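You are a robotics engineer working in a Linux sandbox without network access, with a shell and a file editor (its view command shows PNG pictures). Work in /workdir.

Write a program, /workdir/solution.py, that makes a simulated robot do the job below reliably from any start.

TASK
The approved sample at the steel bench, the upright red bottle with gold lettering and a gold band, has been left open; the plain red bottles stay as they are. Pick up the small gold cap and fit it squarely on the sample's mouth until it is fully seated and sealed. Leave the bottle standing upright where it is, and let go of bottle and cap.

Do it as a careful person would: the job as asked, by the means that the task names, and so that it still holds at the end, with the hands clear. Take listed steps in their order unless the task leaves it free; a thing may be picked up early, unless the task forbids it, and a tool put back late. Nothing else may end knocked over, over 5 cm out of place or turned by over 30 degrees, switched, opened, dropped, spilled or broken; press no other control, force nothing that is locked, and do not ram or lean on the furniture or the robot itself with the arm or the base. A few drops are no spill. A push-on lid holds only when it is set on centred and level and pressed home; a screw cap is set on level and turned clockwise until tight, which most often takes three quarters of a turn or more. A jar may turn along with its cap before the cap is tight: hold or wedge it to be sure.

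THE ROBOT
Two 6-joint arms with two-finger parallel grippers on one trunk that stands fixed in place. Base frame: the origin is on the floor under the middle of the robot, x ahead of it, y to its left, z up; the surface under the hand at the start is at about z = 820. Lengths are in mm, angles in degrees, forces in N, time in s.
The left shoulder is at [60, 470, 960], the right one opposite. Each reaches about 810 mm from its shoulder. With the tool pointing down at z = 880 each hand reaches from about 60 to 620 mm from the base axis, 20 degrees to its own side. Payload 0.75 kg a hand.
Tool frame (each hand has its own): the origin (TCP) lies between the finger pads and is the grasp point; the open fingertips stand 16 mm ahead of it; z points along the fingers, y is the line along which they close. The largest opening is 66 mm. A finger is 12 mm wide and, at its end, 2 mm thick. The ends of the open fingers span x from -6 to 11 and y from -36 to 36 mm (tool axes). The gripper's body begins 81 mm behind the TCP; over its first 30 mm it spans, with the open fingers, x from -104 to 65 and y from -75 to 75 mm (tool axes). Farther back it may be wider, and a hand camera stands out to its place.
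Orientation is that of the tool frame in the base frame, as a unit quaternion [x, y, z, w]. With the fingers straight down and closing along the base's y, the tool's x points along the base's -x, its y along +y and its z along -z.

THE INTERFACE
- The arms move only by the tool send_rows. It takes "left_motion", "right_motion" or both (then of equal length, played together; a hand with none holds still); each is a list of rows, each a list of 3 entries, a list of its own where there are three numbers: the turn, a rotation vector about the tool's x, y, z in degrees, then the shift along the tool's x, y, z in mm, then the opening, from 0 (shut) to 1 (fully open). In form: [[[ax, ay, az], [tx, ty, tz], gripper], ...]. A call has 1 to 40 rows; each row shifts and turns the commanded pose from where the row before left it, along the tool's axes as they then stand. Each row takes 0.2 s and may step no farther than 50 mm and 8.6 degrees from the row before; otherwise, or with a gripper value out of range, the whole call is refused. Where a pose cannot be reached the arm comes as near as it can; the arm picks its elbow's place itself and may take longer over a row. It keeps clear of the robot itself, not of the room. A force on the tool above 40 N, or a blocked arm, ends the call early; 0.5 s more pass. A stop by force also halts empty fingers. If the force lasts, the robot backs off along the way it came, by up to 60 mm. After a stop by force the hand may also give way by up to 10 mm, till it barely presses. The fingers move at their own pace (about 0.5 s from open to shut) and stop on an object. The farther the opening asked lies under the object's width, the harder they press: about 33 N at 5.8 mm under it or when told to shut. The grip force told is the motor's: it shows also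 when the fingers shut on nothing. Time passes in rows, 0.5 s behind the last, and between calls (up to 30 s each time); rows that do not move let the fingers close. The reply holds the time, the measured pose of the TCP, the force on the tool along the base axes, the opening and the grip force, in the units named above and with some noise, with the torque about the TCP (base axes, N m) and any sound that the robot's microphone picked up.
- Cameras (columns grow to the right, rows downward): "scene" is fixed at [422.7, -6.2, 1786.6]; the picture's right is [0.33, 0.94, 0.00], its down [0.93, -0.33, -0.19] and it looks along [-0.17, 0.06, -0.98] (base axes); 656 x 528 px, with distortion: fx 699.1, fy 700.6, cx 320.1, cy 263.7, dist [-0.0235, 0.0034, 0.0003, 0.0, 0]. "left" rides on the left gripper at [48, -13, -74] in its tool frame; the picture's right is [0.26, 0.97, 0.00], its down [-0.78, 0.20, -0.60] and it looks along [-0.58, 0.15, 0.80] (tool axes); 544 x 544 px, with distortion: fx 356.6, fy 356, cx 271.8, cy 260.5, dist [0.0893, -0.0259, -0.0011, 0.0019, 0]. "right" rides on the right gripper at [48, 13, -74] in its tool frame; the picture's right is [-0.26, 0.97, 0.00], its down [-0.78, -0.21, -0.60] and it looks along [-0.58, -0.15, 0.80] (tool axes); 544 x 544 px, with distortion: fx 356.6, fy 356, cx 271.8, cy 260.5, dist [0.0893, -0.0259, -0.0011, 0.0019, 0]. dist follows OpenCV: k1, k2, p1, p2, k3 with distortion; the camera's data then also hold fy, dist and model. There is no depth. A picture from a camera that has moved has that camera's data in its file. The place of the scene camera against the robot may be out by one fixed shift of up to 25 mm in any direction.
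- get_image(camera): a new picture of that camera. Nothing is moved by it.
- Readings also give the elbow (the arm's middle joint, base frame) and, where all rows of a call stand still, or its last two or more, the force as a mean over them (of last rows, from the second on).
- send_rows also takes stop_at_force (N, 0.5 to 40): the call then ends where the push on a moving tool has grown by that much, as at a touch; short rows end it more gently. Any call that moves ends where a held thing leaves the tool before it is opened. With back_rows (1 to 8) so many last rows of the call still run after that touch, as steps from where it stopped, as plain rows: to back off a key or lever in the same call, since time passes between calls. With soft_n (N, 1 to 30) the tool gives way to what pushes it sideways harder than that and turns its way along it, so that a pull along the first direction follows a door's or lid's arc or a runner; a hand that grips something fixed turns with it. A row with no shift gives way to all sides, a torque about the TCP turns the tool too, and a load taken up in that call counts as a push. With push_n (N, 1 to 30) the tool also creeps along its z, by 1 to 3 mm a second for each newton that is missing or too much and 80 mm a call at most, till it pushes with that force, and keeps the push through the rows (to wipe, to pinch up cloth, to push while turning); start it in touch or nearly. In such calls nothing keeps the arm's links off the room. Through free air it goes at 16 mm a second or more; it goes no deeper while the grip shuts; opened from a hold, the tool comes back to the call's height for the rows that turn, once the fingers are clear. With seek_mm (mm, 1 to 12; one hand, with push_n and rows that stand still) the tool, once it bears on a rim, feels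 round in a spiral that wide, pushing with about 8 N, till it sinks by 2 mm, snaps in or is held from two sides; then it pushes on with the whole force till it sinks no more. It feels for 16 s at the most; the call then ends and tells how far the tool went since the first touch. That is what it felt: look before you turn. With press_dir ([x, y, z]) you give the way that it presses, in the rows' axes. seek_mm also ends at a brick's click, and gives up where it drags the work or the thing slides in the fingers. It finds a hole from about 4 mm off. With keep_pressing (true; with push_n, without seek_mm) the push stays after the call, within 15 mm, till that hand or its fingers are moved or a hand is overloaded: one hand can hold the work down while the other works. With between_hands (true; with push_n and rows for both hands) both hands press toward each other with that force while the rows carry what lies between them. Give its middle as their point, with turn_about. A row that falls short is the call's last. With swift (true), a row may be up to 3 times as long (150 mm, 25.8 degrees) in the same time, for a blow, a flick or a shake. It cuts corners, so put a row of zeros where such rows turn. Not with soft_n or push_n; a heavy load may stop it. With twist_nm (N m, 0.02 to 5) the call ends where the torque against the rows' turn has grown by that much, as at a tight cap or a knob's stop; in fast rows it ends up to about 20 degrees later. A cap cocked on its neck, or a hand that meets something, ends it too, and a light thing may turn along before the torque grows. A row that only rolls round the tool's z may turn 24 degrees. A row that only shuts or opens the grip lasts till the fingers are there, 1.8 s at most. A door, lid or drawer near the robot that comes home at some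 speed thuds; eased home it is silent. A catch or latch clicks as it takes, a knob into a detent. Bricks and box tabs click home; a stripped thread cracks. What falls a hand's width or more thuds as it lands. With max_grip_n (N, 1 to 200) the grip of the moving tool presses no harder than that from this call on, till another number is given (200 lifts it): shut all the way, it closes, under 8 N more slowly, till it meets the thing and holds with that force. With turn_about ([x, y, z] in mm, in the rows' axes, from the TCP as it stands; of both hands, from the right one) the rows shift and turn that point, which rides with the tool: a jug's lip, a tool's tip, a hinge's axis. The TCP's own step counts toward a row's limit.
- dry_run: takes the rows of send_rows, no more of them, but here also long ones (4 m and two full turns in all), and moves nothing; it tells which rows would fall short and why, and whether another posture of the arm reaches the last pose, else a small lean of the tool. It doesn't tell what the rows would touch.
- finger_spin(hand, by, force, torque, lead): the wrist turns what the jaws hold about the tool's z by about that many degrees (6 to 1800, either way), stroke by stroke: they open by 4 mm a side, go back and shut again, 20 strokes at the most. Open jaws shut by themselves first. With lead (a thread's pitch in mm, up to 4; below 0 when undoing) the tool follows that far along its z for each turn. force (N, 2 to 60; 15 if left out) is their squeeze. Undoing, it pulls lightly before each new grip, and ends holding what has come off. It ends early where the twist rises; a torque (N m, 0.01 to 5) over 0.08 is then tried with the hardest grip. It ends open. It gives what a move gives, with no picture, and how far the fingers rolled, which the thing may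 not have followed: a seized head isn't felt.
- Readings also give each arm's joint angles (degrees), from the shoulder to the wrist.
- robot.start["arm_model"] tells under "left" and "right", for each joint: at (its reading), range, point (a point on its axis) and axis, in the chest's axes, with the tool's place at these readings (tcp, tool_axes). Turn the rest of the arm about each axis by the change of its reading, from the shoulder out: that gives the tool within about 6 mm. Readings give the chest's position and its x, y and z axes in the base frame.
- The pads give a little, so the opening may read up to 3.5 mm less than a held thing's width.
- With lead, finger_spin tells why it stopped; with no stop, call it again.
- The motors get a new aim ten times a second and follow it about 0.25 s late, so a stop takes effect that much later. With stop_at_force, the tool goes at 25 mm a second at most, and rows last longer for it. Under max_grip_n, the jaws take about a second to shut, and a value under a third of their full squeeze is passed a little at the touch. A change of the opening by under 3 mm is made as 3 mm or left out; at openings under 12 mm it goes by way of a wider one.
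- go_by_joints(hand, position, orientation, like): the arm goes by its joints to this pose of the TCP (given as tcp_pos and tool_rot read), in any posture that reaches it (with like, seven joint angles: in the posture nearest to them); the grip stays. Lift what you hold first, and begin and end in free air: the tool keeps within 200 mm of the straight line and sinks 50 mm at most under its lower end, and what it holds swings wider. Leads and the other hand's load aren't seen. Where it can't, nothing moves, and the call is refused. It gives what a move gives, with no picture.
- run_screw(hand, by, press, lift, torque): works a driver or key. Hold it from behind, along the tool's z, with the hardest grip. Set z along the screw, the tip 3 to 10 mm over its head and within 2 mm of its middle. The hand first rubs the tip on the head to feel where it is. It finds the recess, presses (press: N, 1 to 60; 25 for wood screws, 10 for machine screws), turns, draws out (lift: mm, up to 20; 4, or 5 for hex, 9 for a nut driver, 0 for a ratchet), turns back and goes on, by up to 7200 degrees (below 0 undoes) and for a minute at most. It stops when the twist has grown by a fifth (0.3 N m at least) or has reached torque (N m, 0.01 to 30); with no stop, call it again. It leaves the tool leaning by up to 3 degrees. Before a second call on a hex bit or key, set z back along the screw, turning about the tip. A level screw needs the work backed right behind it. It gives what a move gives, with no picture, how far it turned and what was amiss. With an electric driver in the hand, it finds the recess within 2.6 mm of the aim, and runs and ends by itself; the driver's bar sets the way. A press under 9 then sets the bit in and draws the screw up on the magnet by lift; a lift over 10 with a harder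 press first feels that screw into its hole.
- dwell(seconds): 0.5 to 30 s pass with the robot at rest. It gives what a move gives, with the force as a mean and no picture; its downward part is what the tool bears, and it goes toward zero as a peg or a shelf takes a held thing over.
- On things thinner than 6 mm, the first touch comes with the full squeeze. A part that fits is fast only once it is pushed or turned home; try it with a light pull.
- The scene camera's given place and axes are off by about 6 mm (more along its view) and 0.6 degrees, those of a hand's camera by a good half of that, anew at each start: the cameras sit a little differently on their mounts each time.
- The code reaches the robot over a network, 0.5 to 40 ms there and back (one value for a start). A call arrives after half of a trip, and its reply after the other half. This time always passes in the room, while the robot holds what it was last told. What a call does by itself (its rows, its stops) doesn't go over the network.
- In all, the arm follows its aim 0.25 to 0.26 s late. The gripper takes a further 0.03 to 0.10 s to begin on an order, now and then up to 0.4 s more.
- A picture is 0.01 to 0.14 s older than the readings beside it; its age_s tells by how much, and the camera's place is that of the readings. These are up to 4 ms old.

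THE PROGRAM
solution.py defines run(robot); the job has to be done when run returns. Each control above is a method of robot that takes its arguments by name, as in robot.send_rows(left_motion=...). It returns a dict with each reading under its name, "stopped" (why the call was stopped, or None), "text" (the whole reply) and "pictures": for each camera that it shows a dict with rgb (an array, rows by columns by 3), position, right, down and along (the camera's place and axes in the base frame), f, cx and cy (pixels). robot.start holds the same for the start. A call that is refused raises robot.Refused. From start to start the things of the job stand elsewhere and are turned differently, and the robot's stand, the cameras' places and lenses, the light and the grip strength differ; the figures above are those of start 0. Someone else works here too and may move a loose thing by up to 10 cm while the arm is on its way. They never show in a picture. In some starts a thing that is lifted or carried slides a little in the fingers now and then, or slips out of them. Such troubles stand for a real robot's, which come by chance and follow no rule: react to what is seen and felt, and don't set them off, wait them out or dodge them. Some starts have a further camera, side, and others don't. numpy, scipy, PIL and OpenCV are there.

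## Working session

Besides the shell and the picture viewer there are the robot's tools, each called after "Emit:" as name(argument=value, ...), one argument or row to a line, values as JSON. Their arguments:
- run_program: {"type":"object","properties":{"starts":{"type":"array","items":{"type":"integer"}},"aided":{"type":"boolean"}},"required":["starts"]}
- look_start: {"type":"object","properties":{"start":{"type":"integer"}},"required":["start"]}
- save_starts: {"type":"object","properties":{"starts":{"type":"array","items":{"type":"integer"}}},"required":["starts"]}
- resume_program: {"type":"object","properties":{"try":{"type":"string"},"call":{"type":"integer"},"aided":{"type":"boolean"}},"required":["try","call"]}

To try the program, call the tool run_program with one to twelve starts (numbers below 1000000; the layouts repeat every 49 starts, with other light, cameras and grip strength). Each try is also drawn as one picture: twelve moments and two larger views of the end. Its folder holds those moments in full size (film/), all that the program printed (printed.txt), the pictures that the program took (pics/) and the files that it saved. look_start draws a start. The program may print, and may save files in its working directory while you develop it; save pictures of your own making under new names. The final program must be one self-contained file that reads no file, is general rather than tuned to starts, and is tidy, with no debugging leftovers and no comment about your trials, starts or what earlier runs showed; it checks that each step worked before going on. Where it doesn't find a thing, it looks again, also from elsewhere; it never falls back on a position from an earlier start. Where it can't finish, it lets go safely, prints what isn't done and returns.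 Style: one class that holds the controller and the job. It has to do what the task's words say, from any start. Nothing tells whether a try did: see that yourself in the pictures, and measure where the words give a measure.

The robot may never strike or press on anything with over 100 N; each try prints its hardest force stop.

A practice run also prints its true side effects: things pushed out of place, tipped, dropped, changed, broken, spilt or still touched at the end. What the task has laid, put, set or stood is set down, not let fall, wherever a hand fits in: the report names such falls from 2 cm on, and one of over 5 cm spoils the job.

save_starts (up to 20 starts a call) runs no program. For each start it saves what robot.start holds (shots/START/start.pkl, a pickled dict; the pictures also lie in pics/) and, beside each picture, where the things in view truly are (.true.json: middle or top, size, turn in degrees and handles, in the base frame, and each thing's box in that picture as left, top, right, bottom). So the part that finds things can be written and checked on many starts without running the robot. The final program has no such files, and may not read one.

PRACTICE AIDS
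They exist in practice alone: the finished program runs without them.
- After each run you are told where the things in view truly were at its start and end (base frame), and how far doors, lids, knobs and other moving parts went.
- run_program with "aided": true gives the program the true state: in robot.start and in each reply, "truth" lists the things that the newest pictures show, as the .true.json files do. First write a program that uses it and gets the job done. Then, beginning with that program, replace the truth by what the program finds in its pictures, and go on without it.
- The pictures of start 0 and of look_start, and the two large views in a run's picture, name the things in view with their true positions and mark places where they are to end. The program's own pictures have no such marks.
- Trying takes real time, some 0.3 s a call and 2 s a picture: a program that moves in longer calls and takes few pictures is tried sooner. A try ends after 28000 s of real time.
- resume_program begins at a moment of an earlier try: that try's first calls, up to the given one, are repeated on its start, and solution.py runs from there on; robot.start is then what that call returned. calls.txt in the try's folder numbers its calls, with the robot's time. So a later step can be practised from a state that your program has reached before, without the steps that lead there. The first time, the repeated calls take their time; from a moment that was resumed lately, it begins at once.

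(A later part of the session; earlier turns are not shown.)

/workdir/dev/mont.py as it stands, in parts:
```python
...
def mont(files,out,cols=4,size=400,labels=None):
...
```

View /workdir/dev/m1.png

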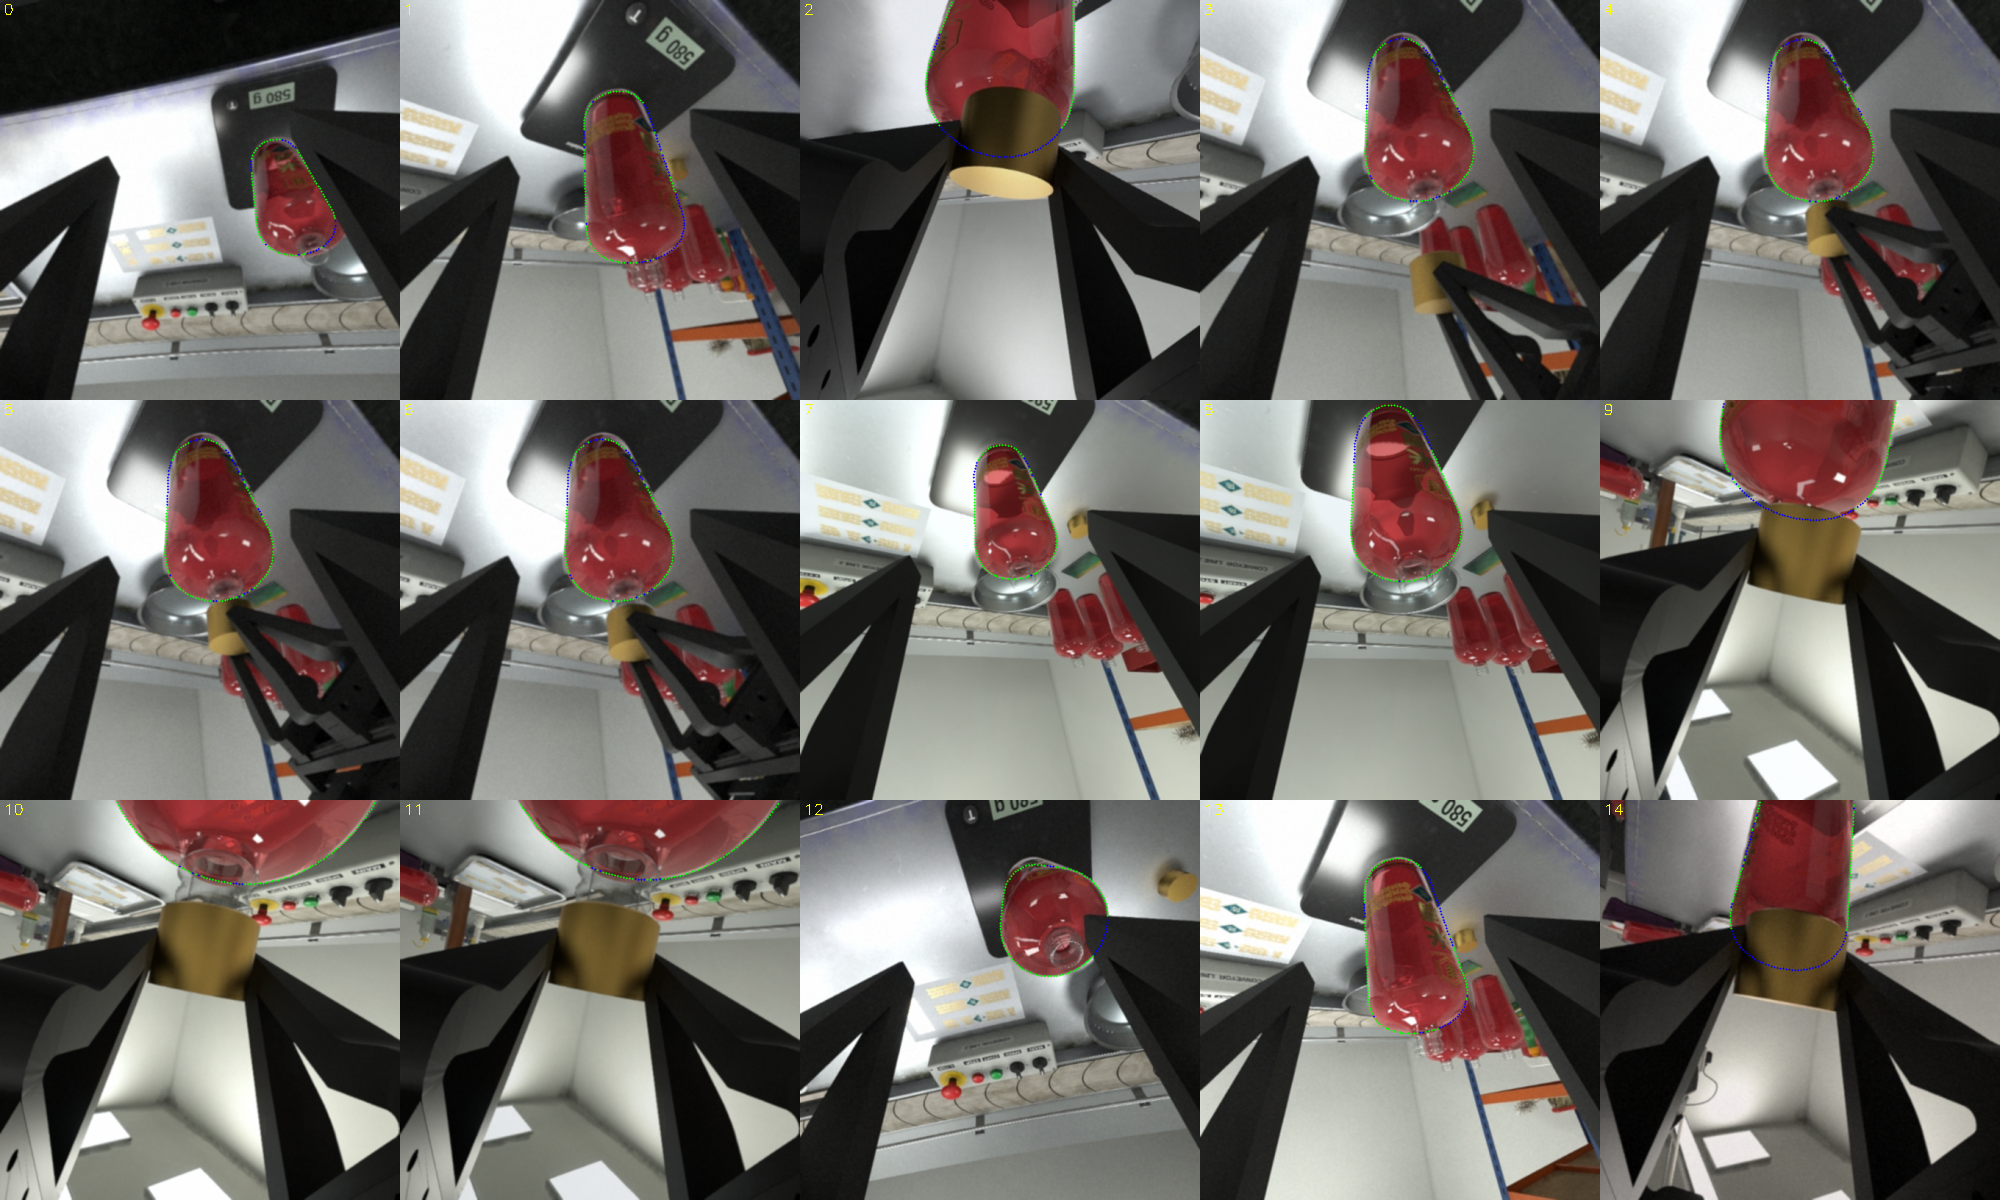

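```bash
cd /workdir; ls; ls dev runs; cat dev/base.py
```

```text
dev
pics
runs
shots
solution.py
start0
dev:
a1.py
a2.py
a3.py
a4.py
b1.py
base.py
bviews.pkl
cam.py
e1.py
e2.py
e3.py
e4.py
fing.py
fm_left.png
fm_right.png
m1.png
m2.png
mont.py
p.png
plot.py
summ.py
vis.py
z.png
z.py
z2.png

runs:
002_start1
004_start7
005_start7
006_start25
007_start1
007_start11
007_start37
import pickle, time
import numpy as np, cv2
from scipy.spatial.transform import Rotation as Rot
np.set_printoptions(precision=2, suppress=True, linewidth=200)

def lean(az, th):
    """tool axes: fingers lean th deg from straight down toward azimuth az"""
    base = np.array([[-1,0,0],[0,1,0],[0,0,-1.]]).T
    return Rot.from_euler('z',az,degrees=True).as_matrix() @ Rot.from_euler('y',-th,degrees=True).as_matrix() @ base

class X:
    def __init__(s, robot):
        s.r=robot; s.last=robot.start; s.log=[]
        s.g={h:(1.0 if robot.start[h+'_gripper_width']>60 else 0.0) for h in('left','right')}
        s.truth={}
        s.note(robot.start,'start')
    def note(s,rep,tag):
        if 'left_tcp_pos' in rep: s.last=rep
        t=rep.get('truth')
        if t:
            if isinstance(t,dict): t=t.get('things',t)
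            for o in t: s.truth[o['name']]=o
        s.log.append((tag,rep)); return rep
    def pose(s,h): return np.array(s.last[h+'_tcp_pos'],float), Rot.from_quat(s.last[h+'_tool_rot']).as_matrix()
    def show(s,h,tag=''):
        l=s.last
        print(tag,'t',l['t'],'p',l[h+'_tcp_pos'],'z',s.pose(h)[1][:,2].round(3),'F',l[h+'_force'],'T',l[h+'_ft_torque'],'w',l[h+'_gripper_width'],l[h+'_grip_force'],'stop',l['stopped'],[ (k,v) for k,v in l.items() if not k.startswith(('left','right','chest')) and k not in('t','stopped','text','pictures','truth','arm_model')])
    def rows(s,h,dp,dR=None,step=30,astep=7,g=None,hold=0):
        p,R=s.pose(h)
        rv=np.zeros(3) if dR is None else Rot.from_matrix(R.T@dR@R).as_rotvec(degrees=True)
        n=int(max(1,np.ceil(np.linalg.norm(dp)/step),np.ceil(np.linalg.norm(rv)/astep)))
        if g is not None: s.g[h]=g
        out=[]
        for i in range(n):
            Ri=R@Rot.from_rotvec(rv*i/n,degrees=True).as_matrix()
            out.append([(rv/n).tolist(),(Ri.T@np.array(dp,float)/n).tolist(),s.g[h]])
        return out+[[[0,0,0],[0,0,0],s.g[h]]]*hold
    def send(s,h,rows,tag='',**kw):
        return s.note(s.r.send_rows(**{h+'_motion':rows},**kw),tag)
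    def go(s,h,p,R=None,it=2,tag='go',**kw):
        for i in range(it):
            p0,R0=s.pose(h)
            s.send(h,s.rows(h,np.array(p)-p0,None if R is None else R@R0.T,**kw),tag)
            s.show(h,f'{tag}{i} err {s.pose(h)[0]-p}')
    def grip(s,h,g,**kw):
        s.send(h,s.rows(h,[0,0,0],g=g,hold=2),'grip',**kw); s.show(h,'grip')
    def pic(s,c,tag='pic'):
        return s.note(s.r.get_image(camera=c),tag)['pictures'][c]
    def tr(s):
        for n in('gold bottle cap','approved sample bottle'):
            print('   ',{k:v for k,v in s.truth[n].items() if k not in('box',)})
    def save(s): pickle.dump(s.log,open('log.pkl','wb'))

def st(x,h,tag):
    l=x.last;c=x.truth['gold bottle cap'];b=x.truth['approved sample bottle']
    extra=[ln for ln in l['text'].split('\n') if not ln.startswith(('t:','left_','right_','chest','left joints','right joints'))]
    print(tag,l[h+'_tcp_pos'],'F',l[h+'_force'],'T',l[h+'_ft_torque'],'w',l[h+'_gripper_width'],'cap',c['centre'],c['tilt'],c['yaw'],'bot',b['centre'],b['tilt'],b['yaw'],l['stopped'],extra)
J6=[0,1,3,4,5,6]
class Arm:
    def __init__(s,m,chest):
        s.at=np.array(m['at'])[J6]; s.pt=np.array(m['point'])[J6]+chest; s.ax=np.array(m['axis'])[J6]; s.ax/=np.linalg.norm(s.ax,axis=1)[:,None]
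        s.tcp=np.array(m['tcp'])+chest; s.R=Rot.from_matrix(np.array(m['tool_axes']).T).as_matrix()
    def fk(s,q):
        R=np.eye(3);t=np.zeros(3);ax=[];pt=[]
        for i in range(6):
            ax.append(R@s.ax[i]);pt.append(R@s.pt[i]+t)
            Ri=Rot.from_rotvec(s.ax[i]*np.radians(q[i]-s.at[i])).as_matrix()
            t=t+R@(s.pt[i]-Ri@s.pt[i]);R=R@Ri
        p=R@s.tcp+t
        J=np.array([np.r_[np.cross(a,p-o),a] for a,o in zip(ax,pt)]).T
        return p,R@s.R,J
    def ik(s,p,R,q):
        q=np.array(q,float)
        for i in range(50):
            p0,R0,J=s.fk(q); e=np.r_[p-p0,200*Rot.from_matrix(R@R0.T).as_rotvec()]
            if np.linalg.norm(e)<1e-3: break
            J=J.copy();J[3:]*=200
            d=np.degrees(np.linalg.solve(J.T@J+4*np.eye(6),J.T@e)); q+=d*min(1,15/abs(d).max())
        return q

class Y(X):
    def __init__(s,robot):
        super().__init__(robot)
        s.arm={h:Arm(robot.start['arm_model'][h],np.array([0,0,960.])) for h in('left','right')}
        s.qc={h:s.arm[h].at.copy() for h in s.arm}
    def q(s,h):
        return s.arm[h].ik(*s.pose(h),np.array(s.last[h+'_joint angles'])[J6])
    def toq(s,h,qc,step=30,tag='m',hold=0,**kw):
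        p0,R0,_=s.arm[h].fk(s.qc[h]); p1,R1,_=s.arm[h].fk(qc)
        rv=Rot.from_matrix(R0.T@R1).as_rotvec(degrees=True)
        n=int(max(1,np.ceil(np.linalg.norm(p1-p0)/step),np.ceil(np.linalg.norm(rv)/7)))
        rows=[[(rv/n).tolist(),((R0@Rot.from_rotvec(rv*i/n,degrees=True).as_matrix()).T@(p1-p0)/n).tolist(),s.g[h]] for i in range(n)]
        q0=s.q(h); s.qc[h]=qc.copy()
        r=s.send(h,rows+[[[0,0,0],[0,0,0],s.g[h]]]*hold,tag,**kw); r['dbg']=(h,q0,s.q(h),qc.copy())
        if r['stopped']: print('STOP',r['stopped'])
    def to(s,h,p,R,**kw):
        s.toq(h,s.arm[h].ik(np.array(p,float),R,s.qc[h]),**kw)
def dirn(az): return np.array([np.cos(np.radians(az)),np.sin(np.radians(az)),0])
```

```bash
cd /workdir; cat dev/vis.py; cat dev/b1.py; cat dev/e4.py; cat dev/mont.py
```

```text
from types import SimpleNamespace
import cv2, numpy as np
from scipy.interpolate import PchipInterpolator
from scipy.spatial.transform import Rotation
UP=np.array([0.,0,1])
def unit(v): return v/np.linalg.norm(v,axis=-1,keepdims=True)
def ramp(x,a,b): return np.clip((x-a)/(b-a),0,1)
def swing(a,b):
    c=np.cross(a,b);s=np.linalg.norm(c)
    if s<1e-9: return np.eye(3) if a@b>0 else np.diag([1.,-1,-1])
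    return Rotation.from_rotvec(c/s*np.arctan2(s,a@b)).as_matrix()
def lathe(profile,n=96):
    a=np.linspace(0,2*np.pi,n,endpoint=False)
    return np.vstack([np.c_[r*np.cos(a),r*np.sin(a),np.full(n,h)] for h,r in profile])
def smooth(profile,n=60):
    p=np.array(profile,float);s=np.r_[0,np.cumsum(np.linalg.norm(np.diff(p,axis=0),axis=1)**.5)]
    from scipy.interpolate import CubicSpline
    s=np.r_[0,np.cumsum(np.linalg.norm(np.diff(p,axis=0),axis=1))]
    return CubicSpline(s,p,bc_type='natural')(np.interp(np.linspace(0,len(p)-1,3*len(p)-2),np.arange(len(p)),s))
def make_view(p):
    rgb=cv2.GaussianBlur(np.asarray(p['rgb'],np.float32),(0,0),0.7)
    log=np.log(cv2.GaussianBlur(rgb,(0,0),0.8)+8)
    rg,gb=log[...,0]-log[...,1],log[...,1]-log[...,2]
    grey=(rgb[...,1]>50)&(rgb.max(2)<235)&(abs(rg)<.3)&(abs(gb)<.3)
    if grey.any(): rg,gb=rg-np.median(rg[grey]),gb-np.median(gb[grey])
    gold=ramp(gb,.1,.35)*ramp(.85*gb-rg,0,.1)*ramp(rg,-.06,.03)
    red=ramp(rg-np.maximum(gb,0),.15,.45)
    return SimpleNamespace(rgb=rgb,gold=gold,red=red,dark=ramp(rgb.max(2),110,60),origin=np.array(p['position'],float),
        axes=Rotation.from_matrix(np.array([p['right'],p['down'],p['along']],float).T).as_matrix(),
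        lens=np.array([[p['f'],0,p['cx']],[0,p.get('fy',p['f']),p['cy']],[0,0,1.]]),dist=np.array(p.get('dist',np.zeros(5)),float))
def project(v,P):
    q=(P-v.origin)@v.axes
    x,y=np.moveaxis(np.clip(q[...,:2]/np.maximum(q[...,2:],1),-1.3,1.3),-1,0)
    k1,k2,p1,p2,k3=v.dist;r=x*x+y*y;g=1+r*(k1+r*(k2+r*k3))
    d=np.stack([x*g+2*p1*x*y+p2*(r+2*x*x),y*g+p1*(r+2*y*y)+2*p2*x*y],-1)
    return d*np.diag(v.lens)[:2]+v.lens[:2,2]
def rays(v,uv):
    n=cv2.undistortPoints(np.array(uv,float).reshape(-1,1,2),v.lens,v.dist).reshape(-1,2)
    return unit(np.c_[n,np.ones(len(n))])@v.axes.T
def inside(v,uv,m=3):
    return np.all((uv>=m)&(uv<=np.array(v.rgb.shape[1::-1])-1-m),-1)
def sample(img,uv):
    f=uv.reshape(uv.shape[0],-1,2).astype(np.float32)
    return cv2.remap(img,f,None,cv2.INTER_LINEAR,borderMode=cv2.BORDER_REPLICATE).reshape(uv.shape[:-1]+img.shape[2:])
def outline(v,cloud):
    q=(cloud-v.origin)@v.axes; cloud,q=cloud[q[:,2]>15],q[q[:,2]>15]
    if len(q)<3: return np.zeros((0,3))
    i=cv2.convexHull((q[:,:2]/q[:,2:]).astype(np.float32),returnPoints=False)[:,0]
    return cloud[np.r_[i,i[0]]]
def along(v,line,gap=4.):
    q=(line-v.origin)@v.axes;flat=np.c_[q[:,:2],np.ones(len(q))]/q[:,2:]
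    s=np.r_[0,np.cumsum(np.linalg.norm(np.diff(flat[:,:2],axis=0),axis=1))]*v.lens[0,0]
    def at(t):
        f=np.stack([np.interp(t,s,c) for c in flat.T],-1)
        return v.origin+(np.c_[f[:,:2],np.ones(len(f))]/f[:,2:])@v.axes.T
    t=np.arange(gap/2,s[-1]-1,gap);P=at(t)
    keep=inside(v,project(v,P));t,P=t[keep],P[keep]
    tan=unit(project(v,at(t+1))-project(v,at(t-1)))
    return P,np.c_[tan[:,1],-tan[:,0]]
def edges(v,uv,n,reach,colour,outer):
    d=np.arange(-reach-5,reach+5.1,.5);tan=np.c_[-n[:,1],n[:,0]]
    g=uv[:,None,None]+d[None,:,None,None]*n[:,None,None]+np.array([-1.5,0,1.5])[None,None,:,None]*tan[:,None,None]
    prof=sample(v.rgb,g).mean(2);col=sample(colour,g).mean(2)
    grad=np.linalg.norm(prof[:,2:]-prof[:,:-2],axis=2);grad=np.pad(grad,((0,0),(1,1)))
    run=cv2.blur(col,(9,1));lum=cv2.blur(prof.mean(2),(9,1))
    m=slice(10,-10);a,b,c=grad[:,9:-11],grad[:,m],grad[:,11:-9]
    step=run[:,4:-16]-run[:,16:-4];out=run[:,16:-4]
    rel=b/(lum[:,m]+60)
    fit=np.where(outer[:,None],ramp(step,-.02,.5)*(1.15-out),run[:,m])
    w=(b>=a)&(b>c)&inside(v,g[:,m,1],1)
    w=w*fit*rel**2/(rel**2+.1**2)
    pos=d[m]+.25*(a-c)/np.minimum(a-2*b+c,-1e-6)*(w>0)
    return pos,w
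def fit(v,shape,colour,origin,axis,spread=(15,5),reaches=(14,6,3),start=None,rim=False):
    o0,a0=origin,axis
    if start is not None: origin=start
    prior=np.diag(1/np.r_[np.broadcast_to(spread[0],3),[np.radians(spread[1])]*3,.4]**2);bias=0
    for reach in reaches:
        P,n,outer=shape(v,origin,axis)
        if len(P)<12: return None
        uv=project(v,P);pos,w=edges(v,uv,n,reach,colour,outer)
        Jt=np.stack([((project(v,P+.1*e)-uv)*n).sum(1)*10 for e in np.eye(3)],1)
        J=np.c_[Jt,np.cross(P-origin,Jt)@(np.eye(3)-np.outer(axis,axis)),outer]
        off=np.r_[origin-o0,np.cross(a0,axis),0];x=np.zeros(7)
        for s in np.geomspace(reach/2,max(reach/7,.8),10):
            r=pos-(J@x)[:,None];p=w*np.exp(-.5*(r/s)**2);p/=p.sum(1,keepdims=True)+.06
            W=p.sum(1);k=1/max(s,1.5)**2
            H=k*(J.T*W)@J+prior
            x=np.linalg.solve(H,k*J.T@(p*pos).sum(1)-prior@off)
        origin=origin+x[:3];axis=unit(axis+np.cross(x[3:6],axis))
    e=(p*pos).sum(1)/(W+1e-9)
    return SimpleNamespace(origin=origin,axis=axis,cov=np.linalg.inv(H),support=W.mean(),count=W.sum(),bias=x[6],uv=uv+n*(J@x)[:,None],hit=uv+n*e[:,None],W=W,P=P,n=n,J=J,res=e-J@x,outer=outer)
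def solid(cloud,rims=()):
    def shape(v,origin,axis):
        R=swing(UP,axis);line=outline(v,origin+cloud@R.T)
        if len(line)<3: return np.zeros((0,3)),None,None
        P,n=along(v,line);outer=np.ones(len(P),bool)
        eye=(v.origin-origin)@R;rho=np.hypot(*eye[:2])
        for h,r,sg in rims:
            if sg*(eye[2]-h)>.06*rho and rho>1.3*r:
                a=np.arctan2(eye[1],eye[0])+np.linspace(-.8,.8,25)*np.arccos(r/rho)
                P2,n2=along(v,origin+np.c_[r*np.cos(a),r*np.sin(a),np.full(25,h)]@R.T)
                P,n,outer=np.r_[P,P2],np.r_[n,n2],np.r_[outer,np.zeros(len(P2),bool)]
        return P,n,outer
    return shape
def search(v,shape,colour,origin,axis,radius):
    P,n,outer=shape(v,origin,axis)
    if len(P)<12: return origin,0
    P,n=P[outer],n[outer];k=max(1,len(P)//50);P,n=P[::k],n[::k]
    best=np.zeros(3);sight=unit(P.mean(0)-v.origin);F=swing(UP,sight)
    for rad,cnt in((radius,25),(radius/6,7)):
        g=np.linspace(-rad,rad,cnt);dep=np.linspace(-1,1,7)*(rad if rad==radius else 2*rad)
        S=best+np.stack(np.meshgrid(g,g,dep),-1).reshape(-1,3)@F.T
        uv=project(v,P+S[:,None])
        sc=sum(sample(colour,uv-n*d)-sample(colour,uv+n*d) for d in(3,8))/2
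        sc=(sc*inside(v,uv)).mean(1);best=S[sc.argmax()]
    return origin+best,sc.max()
def draw(v,fits):
    im=cv2.resize(np.clip(v.rgb[...,::-1],0,255).astype(np.uint8),None,fx=1,fy=1)
    for f in fits:
        if f is None: continue
        for p,w in zip(f.uv,f.W): cv2.circle(im,tuple(int(round(a)) for a in p),1,(0,255,0) if w>.5 else (255,0,0),-1)
    return im
PROF0=[(0,35),(4,37),(40,40),(80,43.2),(120,46.6),(142,48.4),(155,47.6),(165,43.5),(173,36),(178,27),(181,17)]
CAP=solid(lathe([(0,18.5),(27,18.5)]),[(27,18.5,1),(0,18.5,-1)])
def bottle(prof): return solid(lathe(smooth(prof)-[208,0]))
import sys,pickle,time
sys.path.insert(0,'dev')
from vis import *
from mont import mont
np.set_printoptions(precision=2,suppress=True,linewidth=200)
B=bottle(PROF0);ims=[];keep=[]
for run in('007_start1','007_start11','007_start37','006_start25','004_start7'):
    L=pickle.load(open(f'runs/{run}/log.pkl','rb'))
    for i,(t,r) in enumerate(L):
        for c,p in r.get('pictures',{}).items():
            tb=[o for o in r['truth'] if o['name']=='approved sample bottle']
            if c not in('left','right') or not tb or tb[0]['tilt']: continue
            v=make_view(p);m=np.array(tb[0]['centre'])+[0,0,104]
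            if not inside(v,project(v,m-[0,0,35]),15): continue
            t0=time.time();o,sc=search(v,B,v.red,m,UP,30);f=fit(v,B,v.red,m,UP,(20,4),start=o)
            if f is None or f.support<.45: continue
            print(run,i,c,'%.2f'%sc,f.origin-m,np.degrees(f.axis[:2]),'sup %.2f b %.2f rms %.2f t %.2f'%(f.support,f.bias,np.sqrt((f.W*f.res**2).sum()/f.W.sum()),time.time()-t0))
            ims.append(draw(v,[f]));keep.append((p,m,f.origin,f.axis))
pickle.dump(keep,open('dev/bviews.pkl','wb'))
mont(ims[::2][:15],'dev/m1.png',5,400)
def run(robot):
    x=Y(robot)
    try: job(x)
    finally: x.save()
def job(x):
    rng=np.random.default_rng(1)
    c=np.array(x.truth['gold bottle cap']['centre']); b=np.array(x.truth['approved sample bottle']['centre'])
    th=float(np.interp(np.hypot(b[0]-60,b[1]-470),[653,690,725],[40,50,58]))
    az=np.degrees(np.arctan2(c[1]-470,c[0]-60)); R=lean(az,th); u=dirn(az)
    azb=np.degrees(np.arctan2(b[1]-470,b[0]-60)); Rb=lean(azb,th); ub=dirn(azb)
    azr=np.degrees(np.arctan2(b[1]+470,b[0]-60)); ur=dirn(azr)
    B=lambda z:np.r_[b[:2],z]
    x.to('right',B(1150)-ur*170,lean(azr,20)); x.pic('right')
    x.to('right',B(1040)-ur*170,lean(azr,30)); x.pic('right')
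    x.to('right',B(1100)-ur*100,lean(azr,20)); x.pic('right')
    x.to('left',c+[0,0,200]-u*110,lean(az,15)); x.pic('left')
    x.to('left',c+[0,0,80]-u*90,lean(az,30)); x.pic('left')
    c=np.array(x.truth['gold bottle cap']['centre'])
    x.to('left',c+[0,0,25]-u*55,R); x.pic('left')
    x.to('left',c+[0,0,25]-u*20,R,step=5); x.pic('left')
    x.to('left',c+[0,0,7]-u*3,R,step=5); x.pic('left')
    x.grip('left',0); st(x,'left','grip'); x.pic('left')
    x.to('left',np.r_[c[:2],1060]-u*60,R); st(x,'left','up'); x.pic('left')
    x.to('left',B(1050)-ub*130,Rb); x.pic('left')
    x.to('left',B(1065)-ub*70,Rb); x.pic('left')
    x.to('left',B(1105)-ub*45,Rb); x.pic('left')
    x.to('left',B(1110),Rb); x.pic('left');x.pic('right')
    for i in range(6): x.toq('left',x.qc['left'],tag='zero')
    for i in range(24):
        x.to('left',B(1115)+rng.uniform(-12,12,3)-ub*15,lean(azb+rng.uniform(-2,2),th),tag='rnd',step=5)
    p=B(1110.)
    for i in range(14):
        x.to('left',p,Rb,step=3,tag='dn'); st(x,'left','dn')
        d=B(1046+13.5+4)-x.truth['gold bottle cap']['centre']
        p=p+np.r_[d[:2]*.6,np.clip(d[2]*.5,-10,10)]
        if i in(4,8,13): x.pic('left');x.pic('right')
    x.pic('scene')
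import sys,cv2,numpy as np
def mont(files,out,cols=4,size=400,labels=None):
    ims=[]
    for i,f in enumerate(files):
        im=cv2.imread(f) if isinstance(f,str) else f
        s=size/max(im.shape[:2]); im=cv2.resize(im,None,fx=s,fy=s,interpolation=cv2.INTER_AREA if s<1 else cv2.INTER_CUBIC)
        c=np.zeros((size,size,3),np.uint8); c[:im.shape[0],:im.shape[1]]=im[:size,:size]
        cv2.putText(c,str(labels[i]) if labels else (f[-28:] if isinstance(f,str) else str(i)),(3,14),0,0.5,(0,255,255),1)
        ims.append(c)
    while len(ims)%cols: ims.append(np.zeros_like(ims[0]))
    cv2.imwrite(out,np.vstack([np.hstack(ims[i:i+cols]) for i in range(0,len(ims),cols)]))
if __name__=='__main__':
    mont(sys.argv[4:],sys.argv[1],int(sys.argv[2]),int(sys.argv[3]))
```

View /workdir/dev/m1.png

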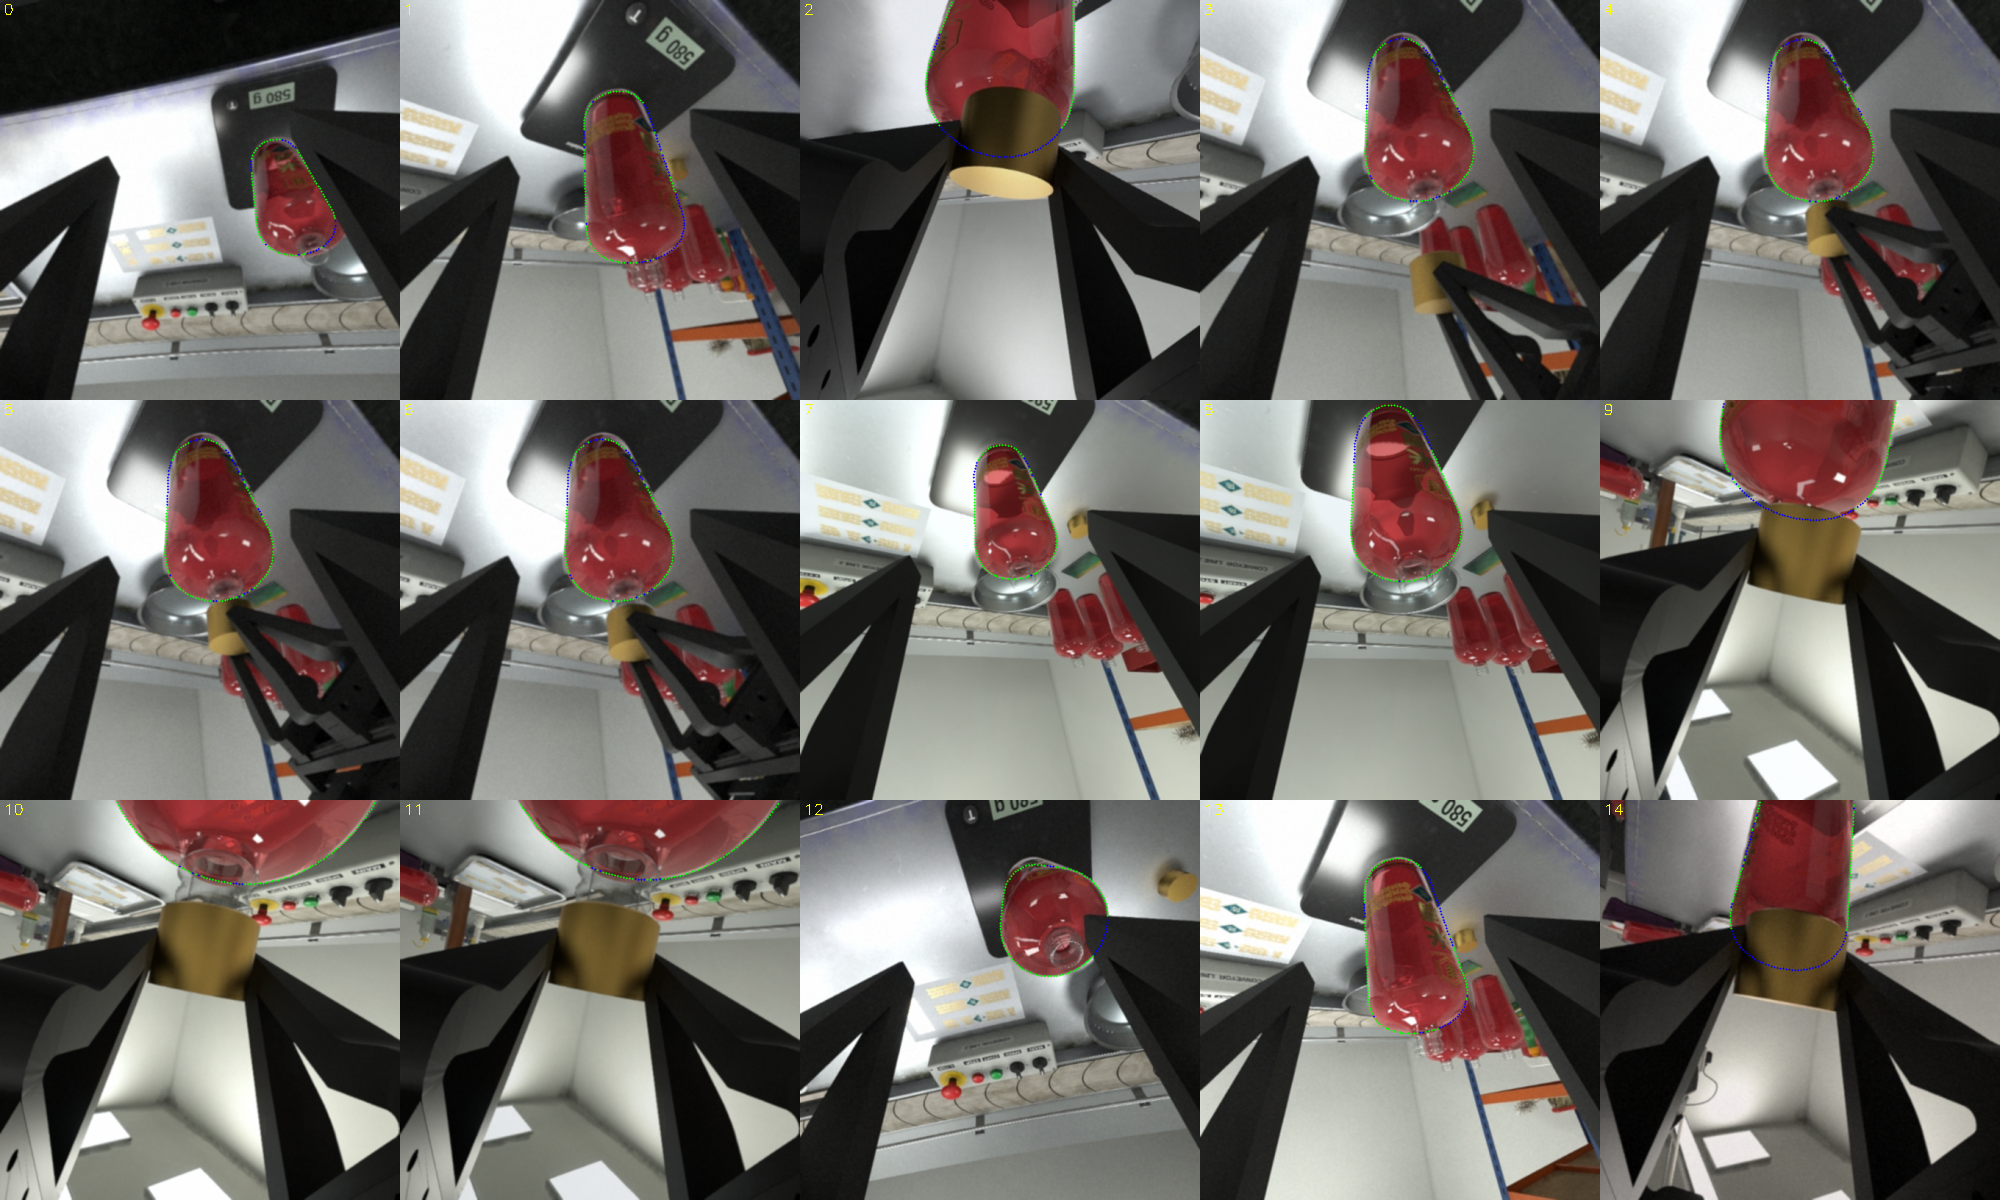

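View /workdir/start0/pics/000_scene.png

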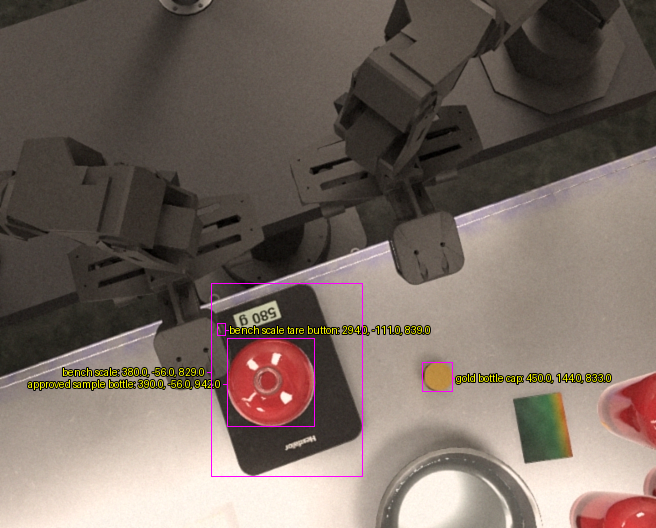

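```bash
cd /workdir; ls runs/007_start1 runs/007_start1/film runs/007_start1/pics | head -80; python3 dev/mont.py dev/m2.png 3 640 $(ls runs/007_start1/pics/*scene.png | tail -1) $(ls runs/007_start11/pics/*scene.png | tail -1) $(ls runs/007_start37/pics/*scene.png | tail -1)
```

```text
runs/007_start1:
calls.txt
film
film.png
log.pkl
pics
printed.txt
solution.py

runs/007_start1/film:
00_0s.png
01_7s.png
02_19s.png
03_24s.png
04_29s.png
05_34s.png
06_45s.png
07_51s.png
08_57s.png
09_62s.png
10_68s.png
11_68s.png

runs/007_start1/pics:
000_left.json
000_left.png
000_right.json
000_right.png
000_scene.json
000_scene.png
002_right.json
002_right.png
004_right.json
004_right.png
006_right.json
006_right.png
009_left.json
009_left.png
011_left.json
011_left.png
013_left.json
013_left.png
015_left.json
015_left.png
018_left.json
018_left.png
020_left.json
020_left.png
022_left.json
022_left.png
025_left.json
025_left.png
027_left.json
027_left.png
029_left.json
029_left.png
031_left.json
031_left.png
032_right.json
032_right.png
076_left.json
076_left.png
077_right.json
077_right.png
082_left.json
082_left.png
083_right.json
083_right.png
090_left.json
090_left.png
091_right.json
091_right.png
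092_scene.json
092_scene.png
```

View /workdir/dev/m2.png

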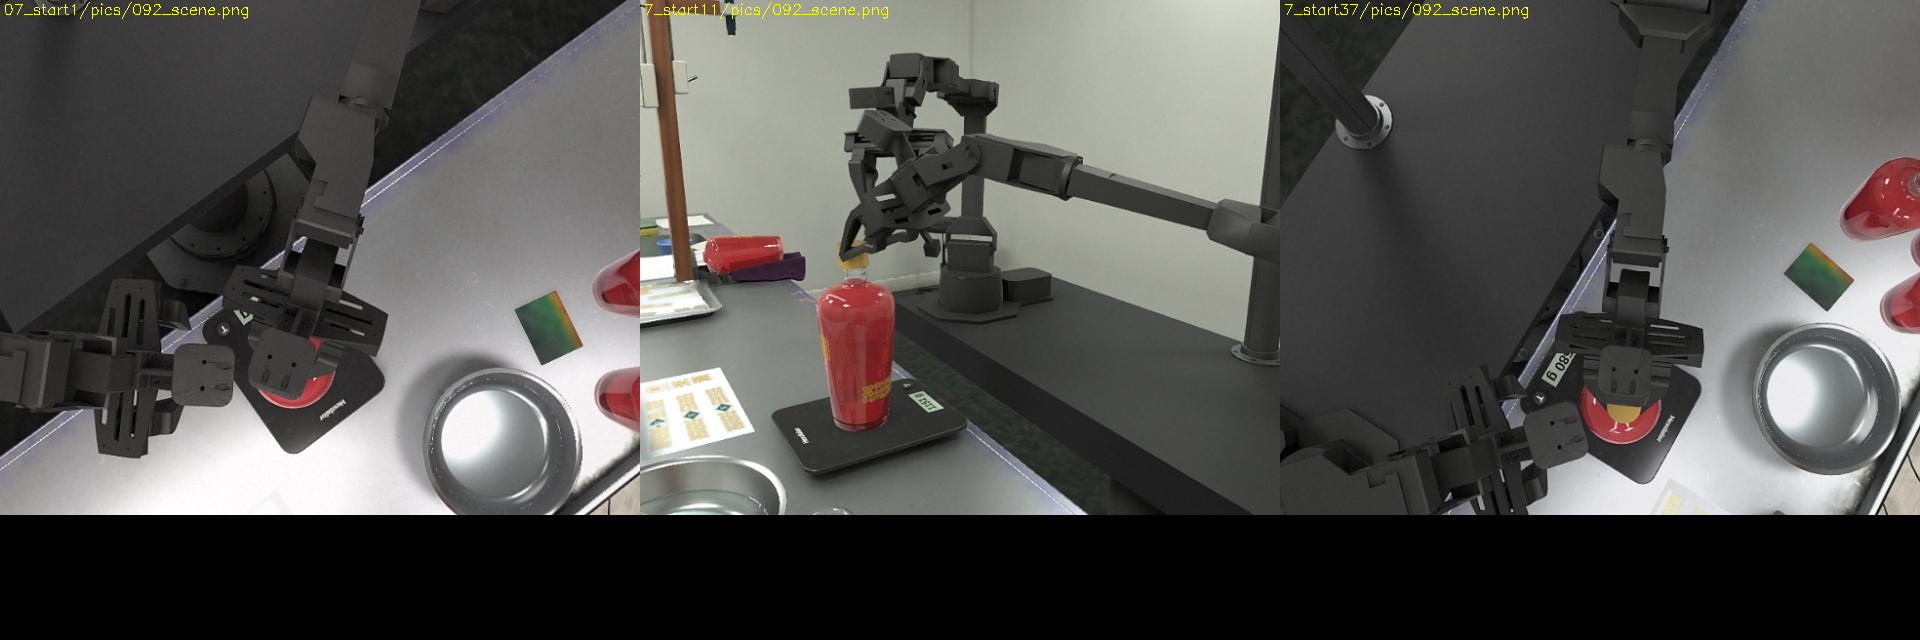

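```bash
cd /workdir; cat > dev/z.py <<'E'
import sys;sys.path.insert(0,'dev')
from mont import *
ims=[]
for r in(1,11,37):
    for n in('031','076'):
        ims.append(cv2.imread(f'runs/007_start{r}/pics/{n}_left.png')[:340,100:440])
mont(ims,'dev/m2.png',3,660)
E
python3 dev/z.py
```

```text
(no output)
```

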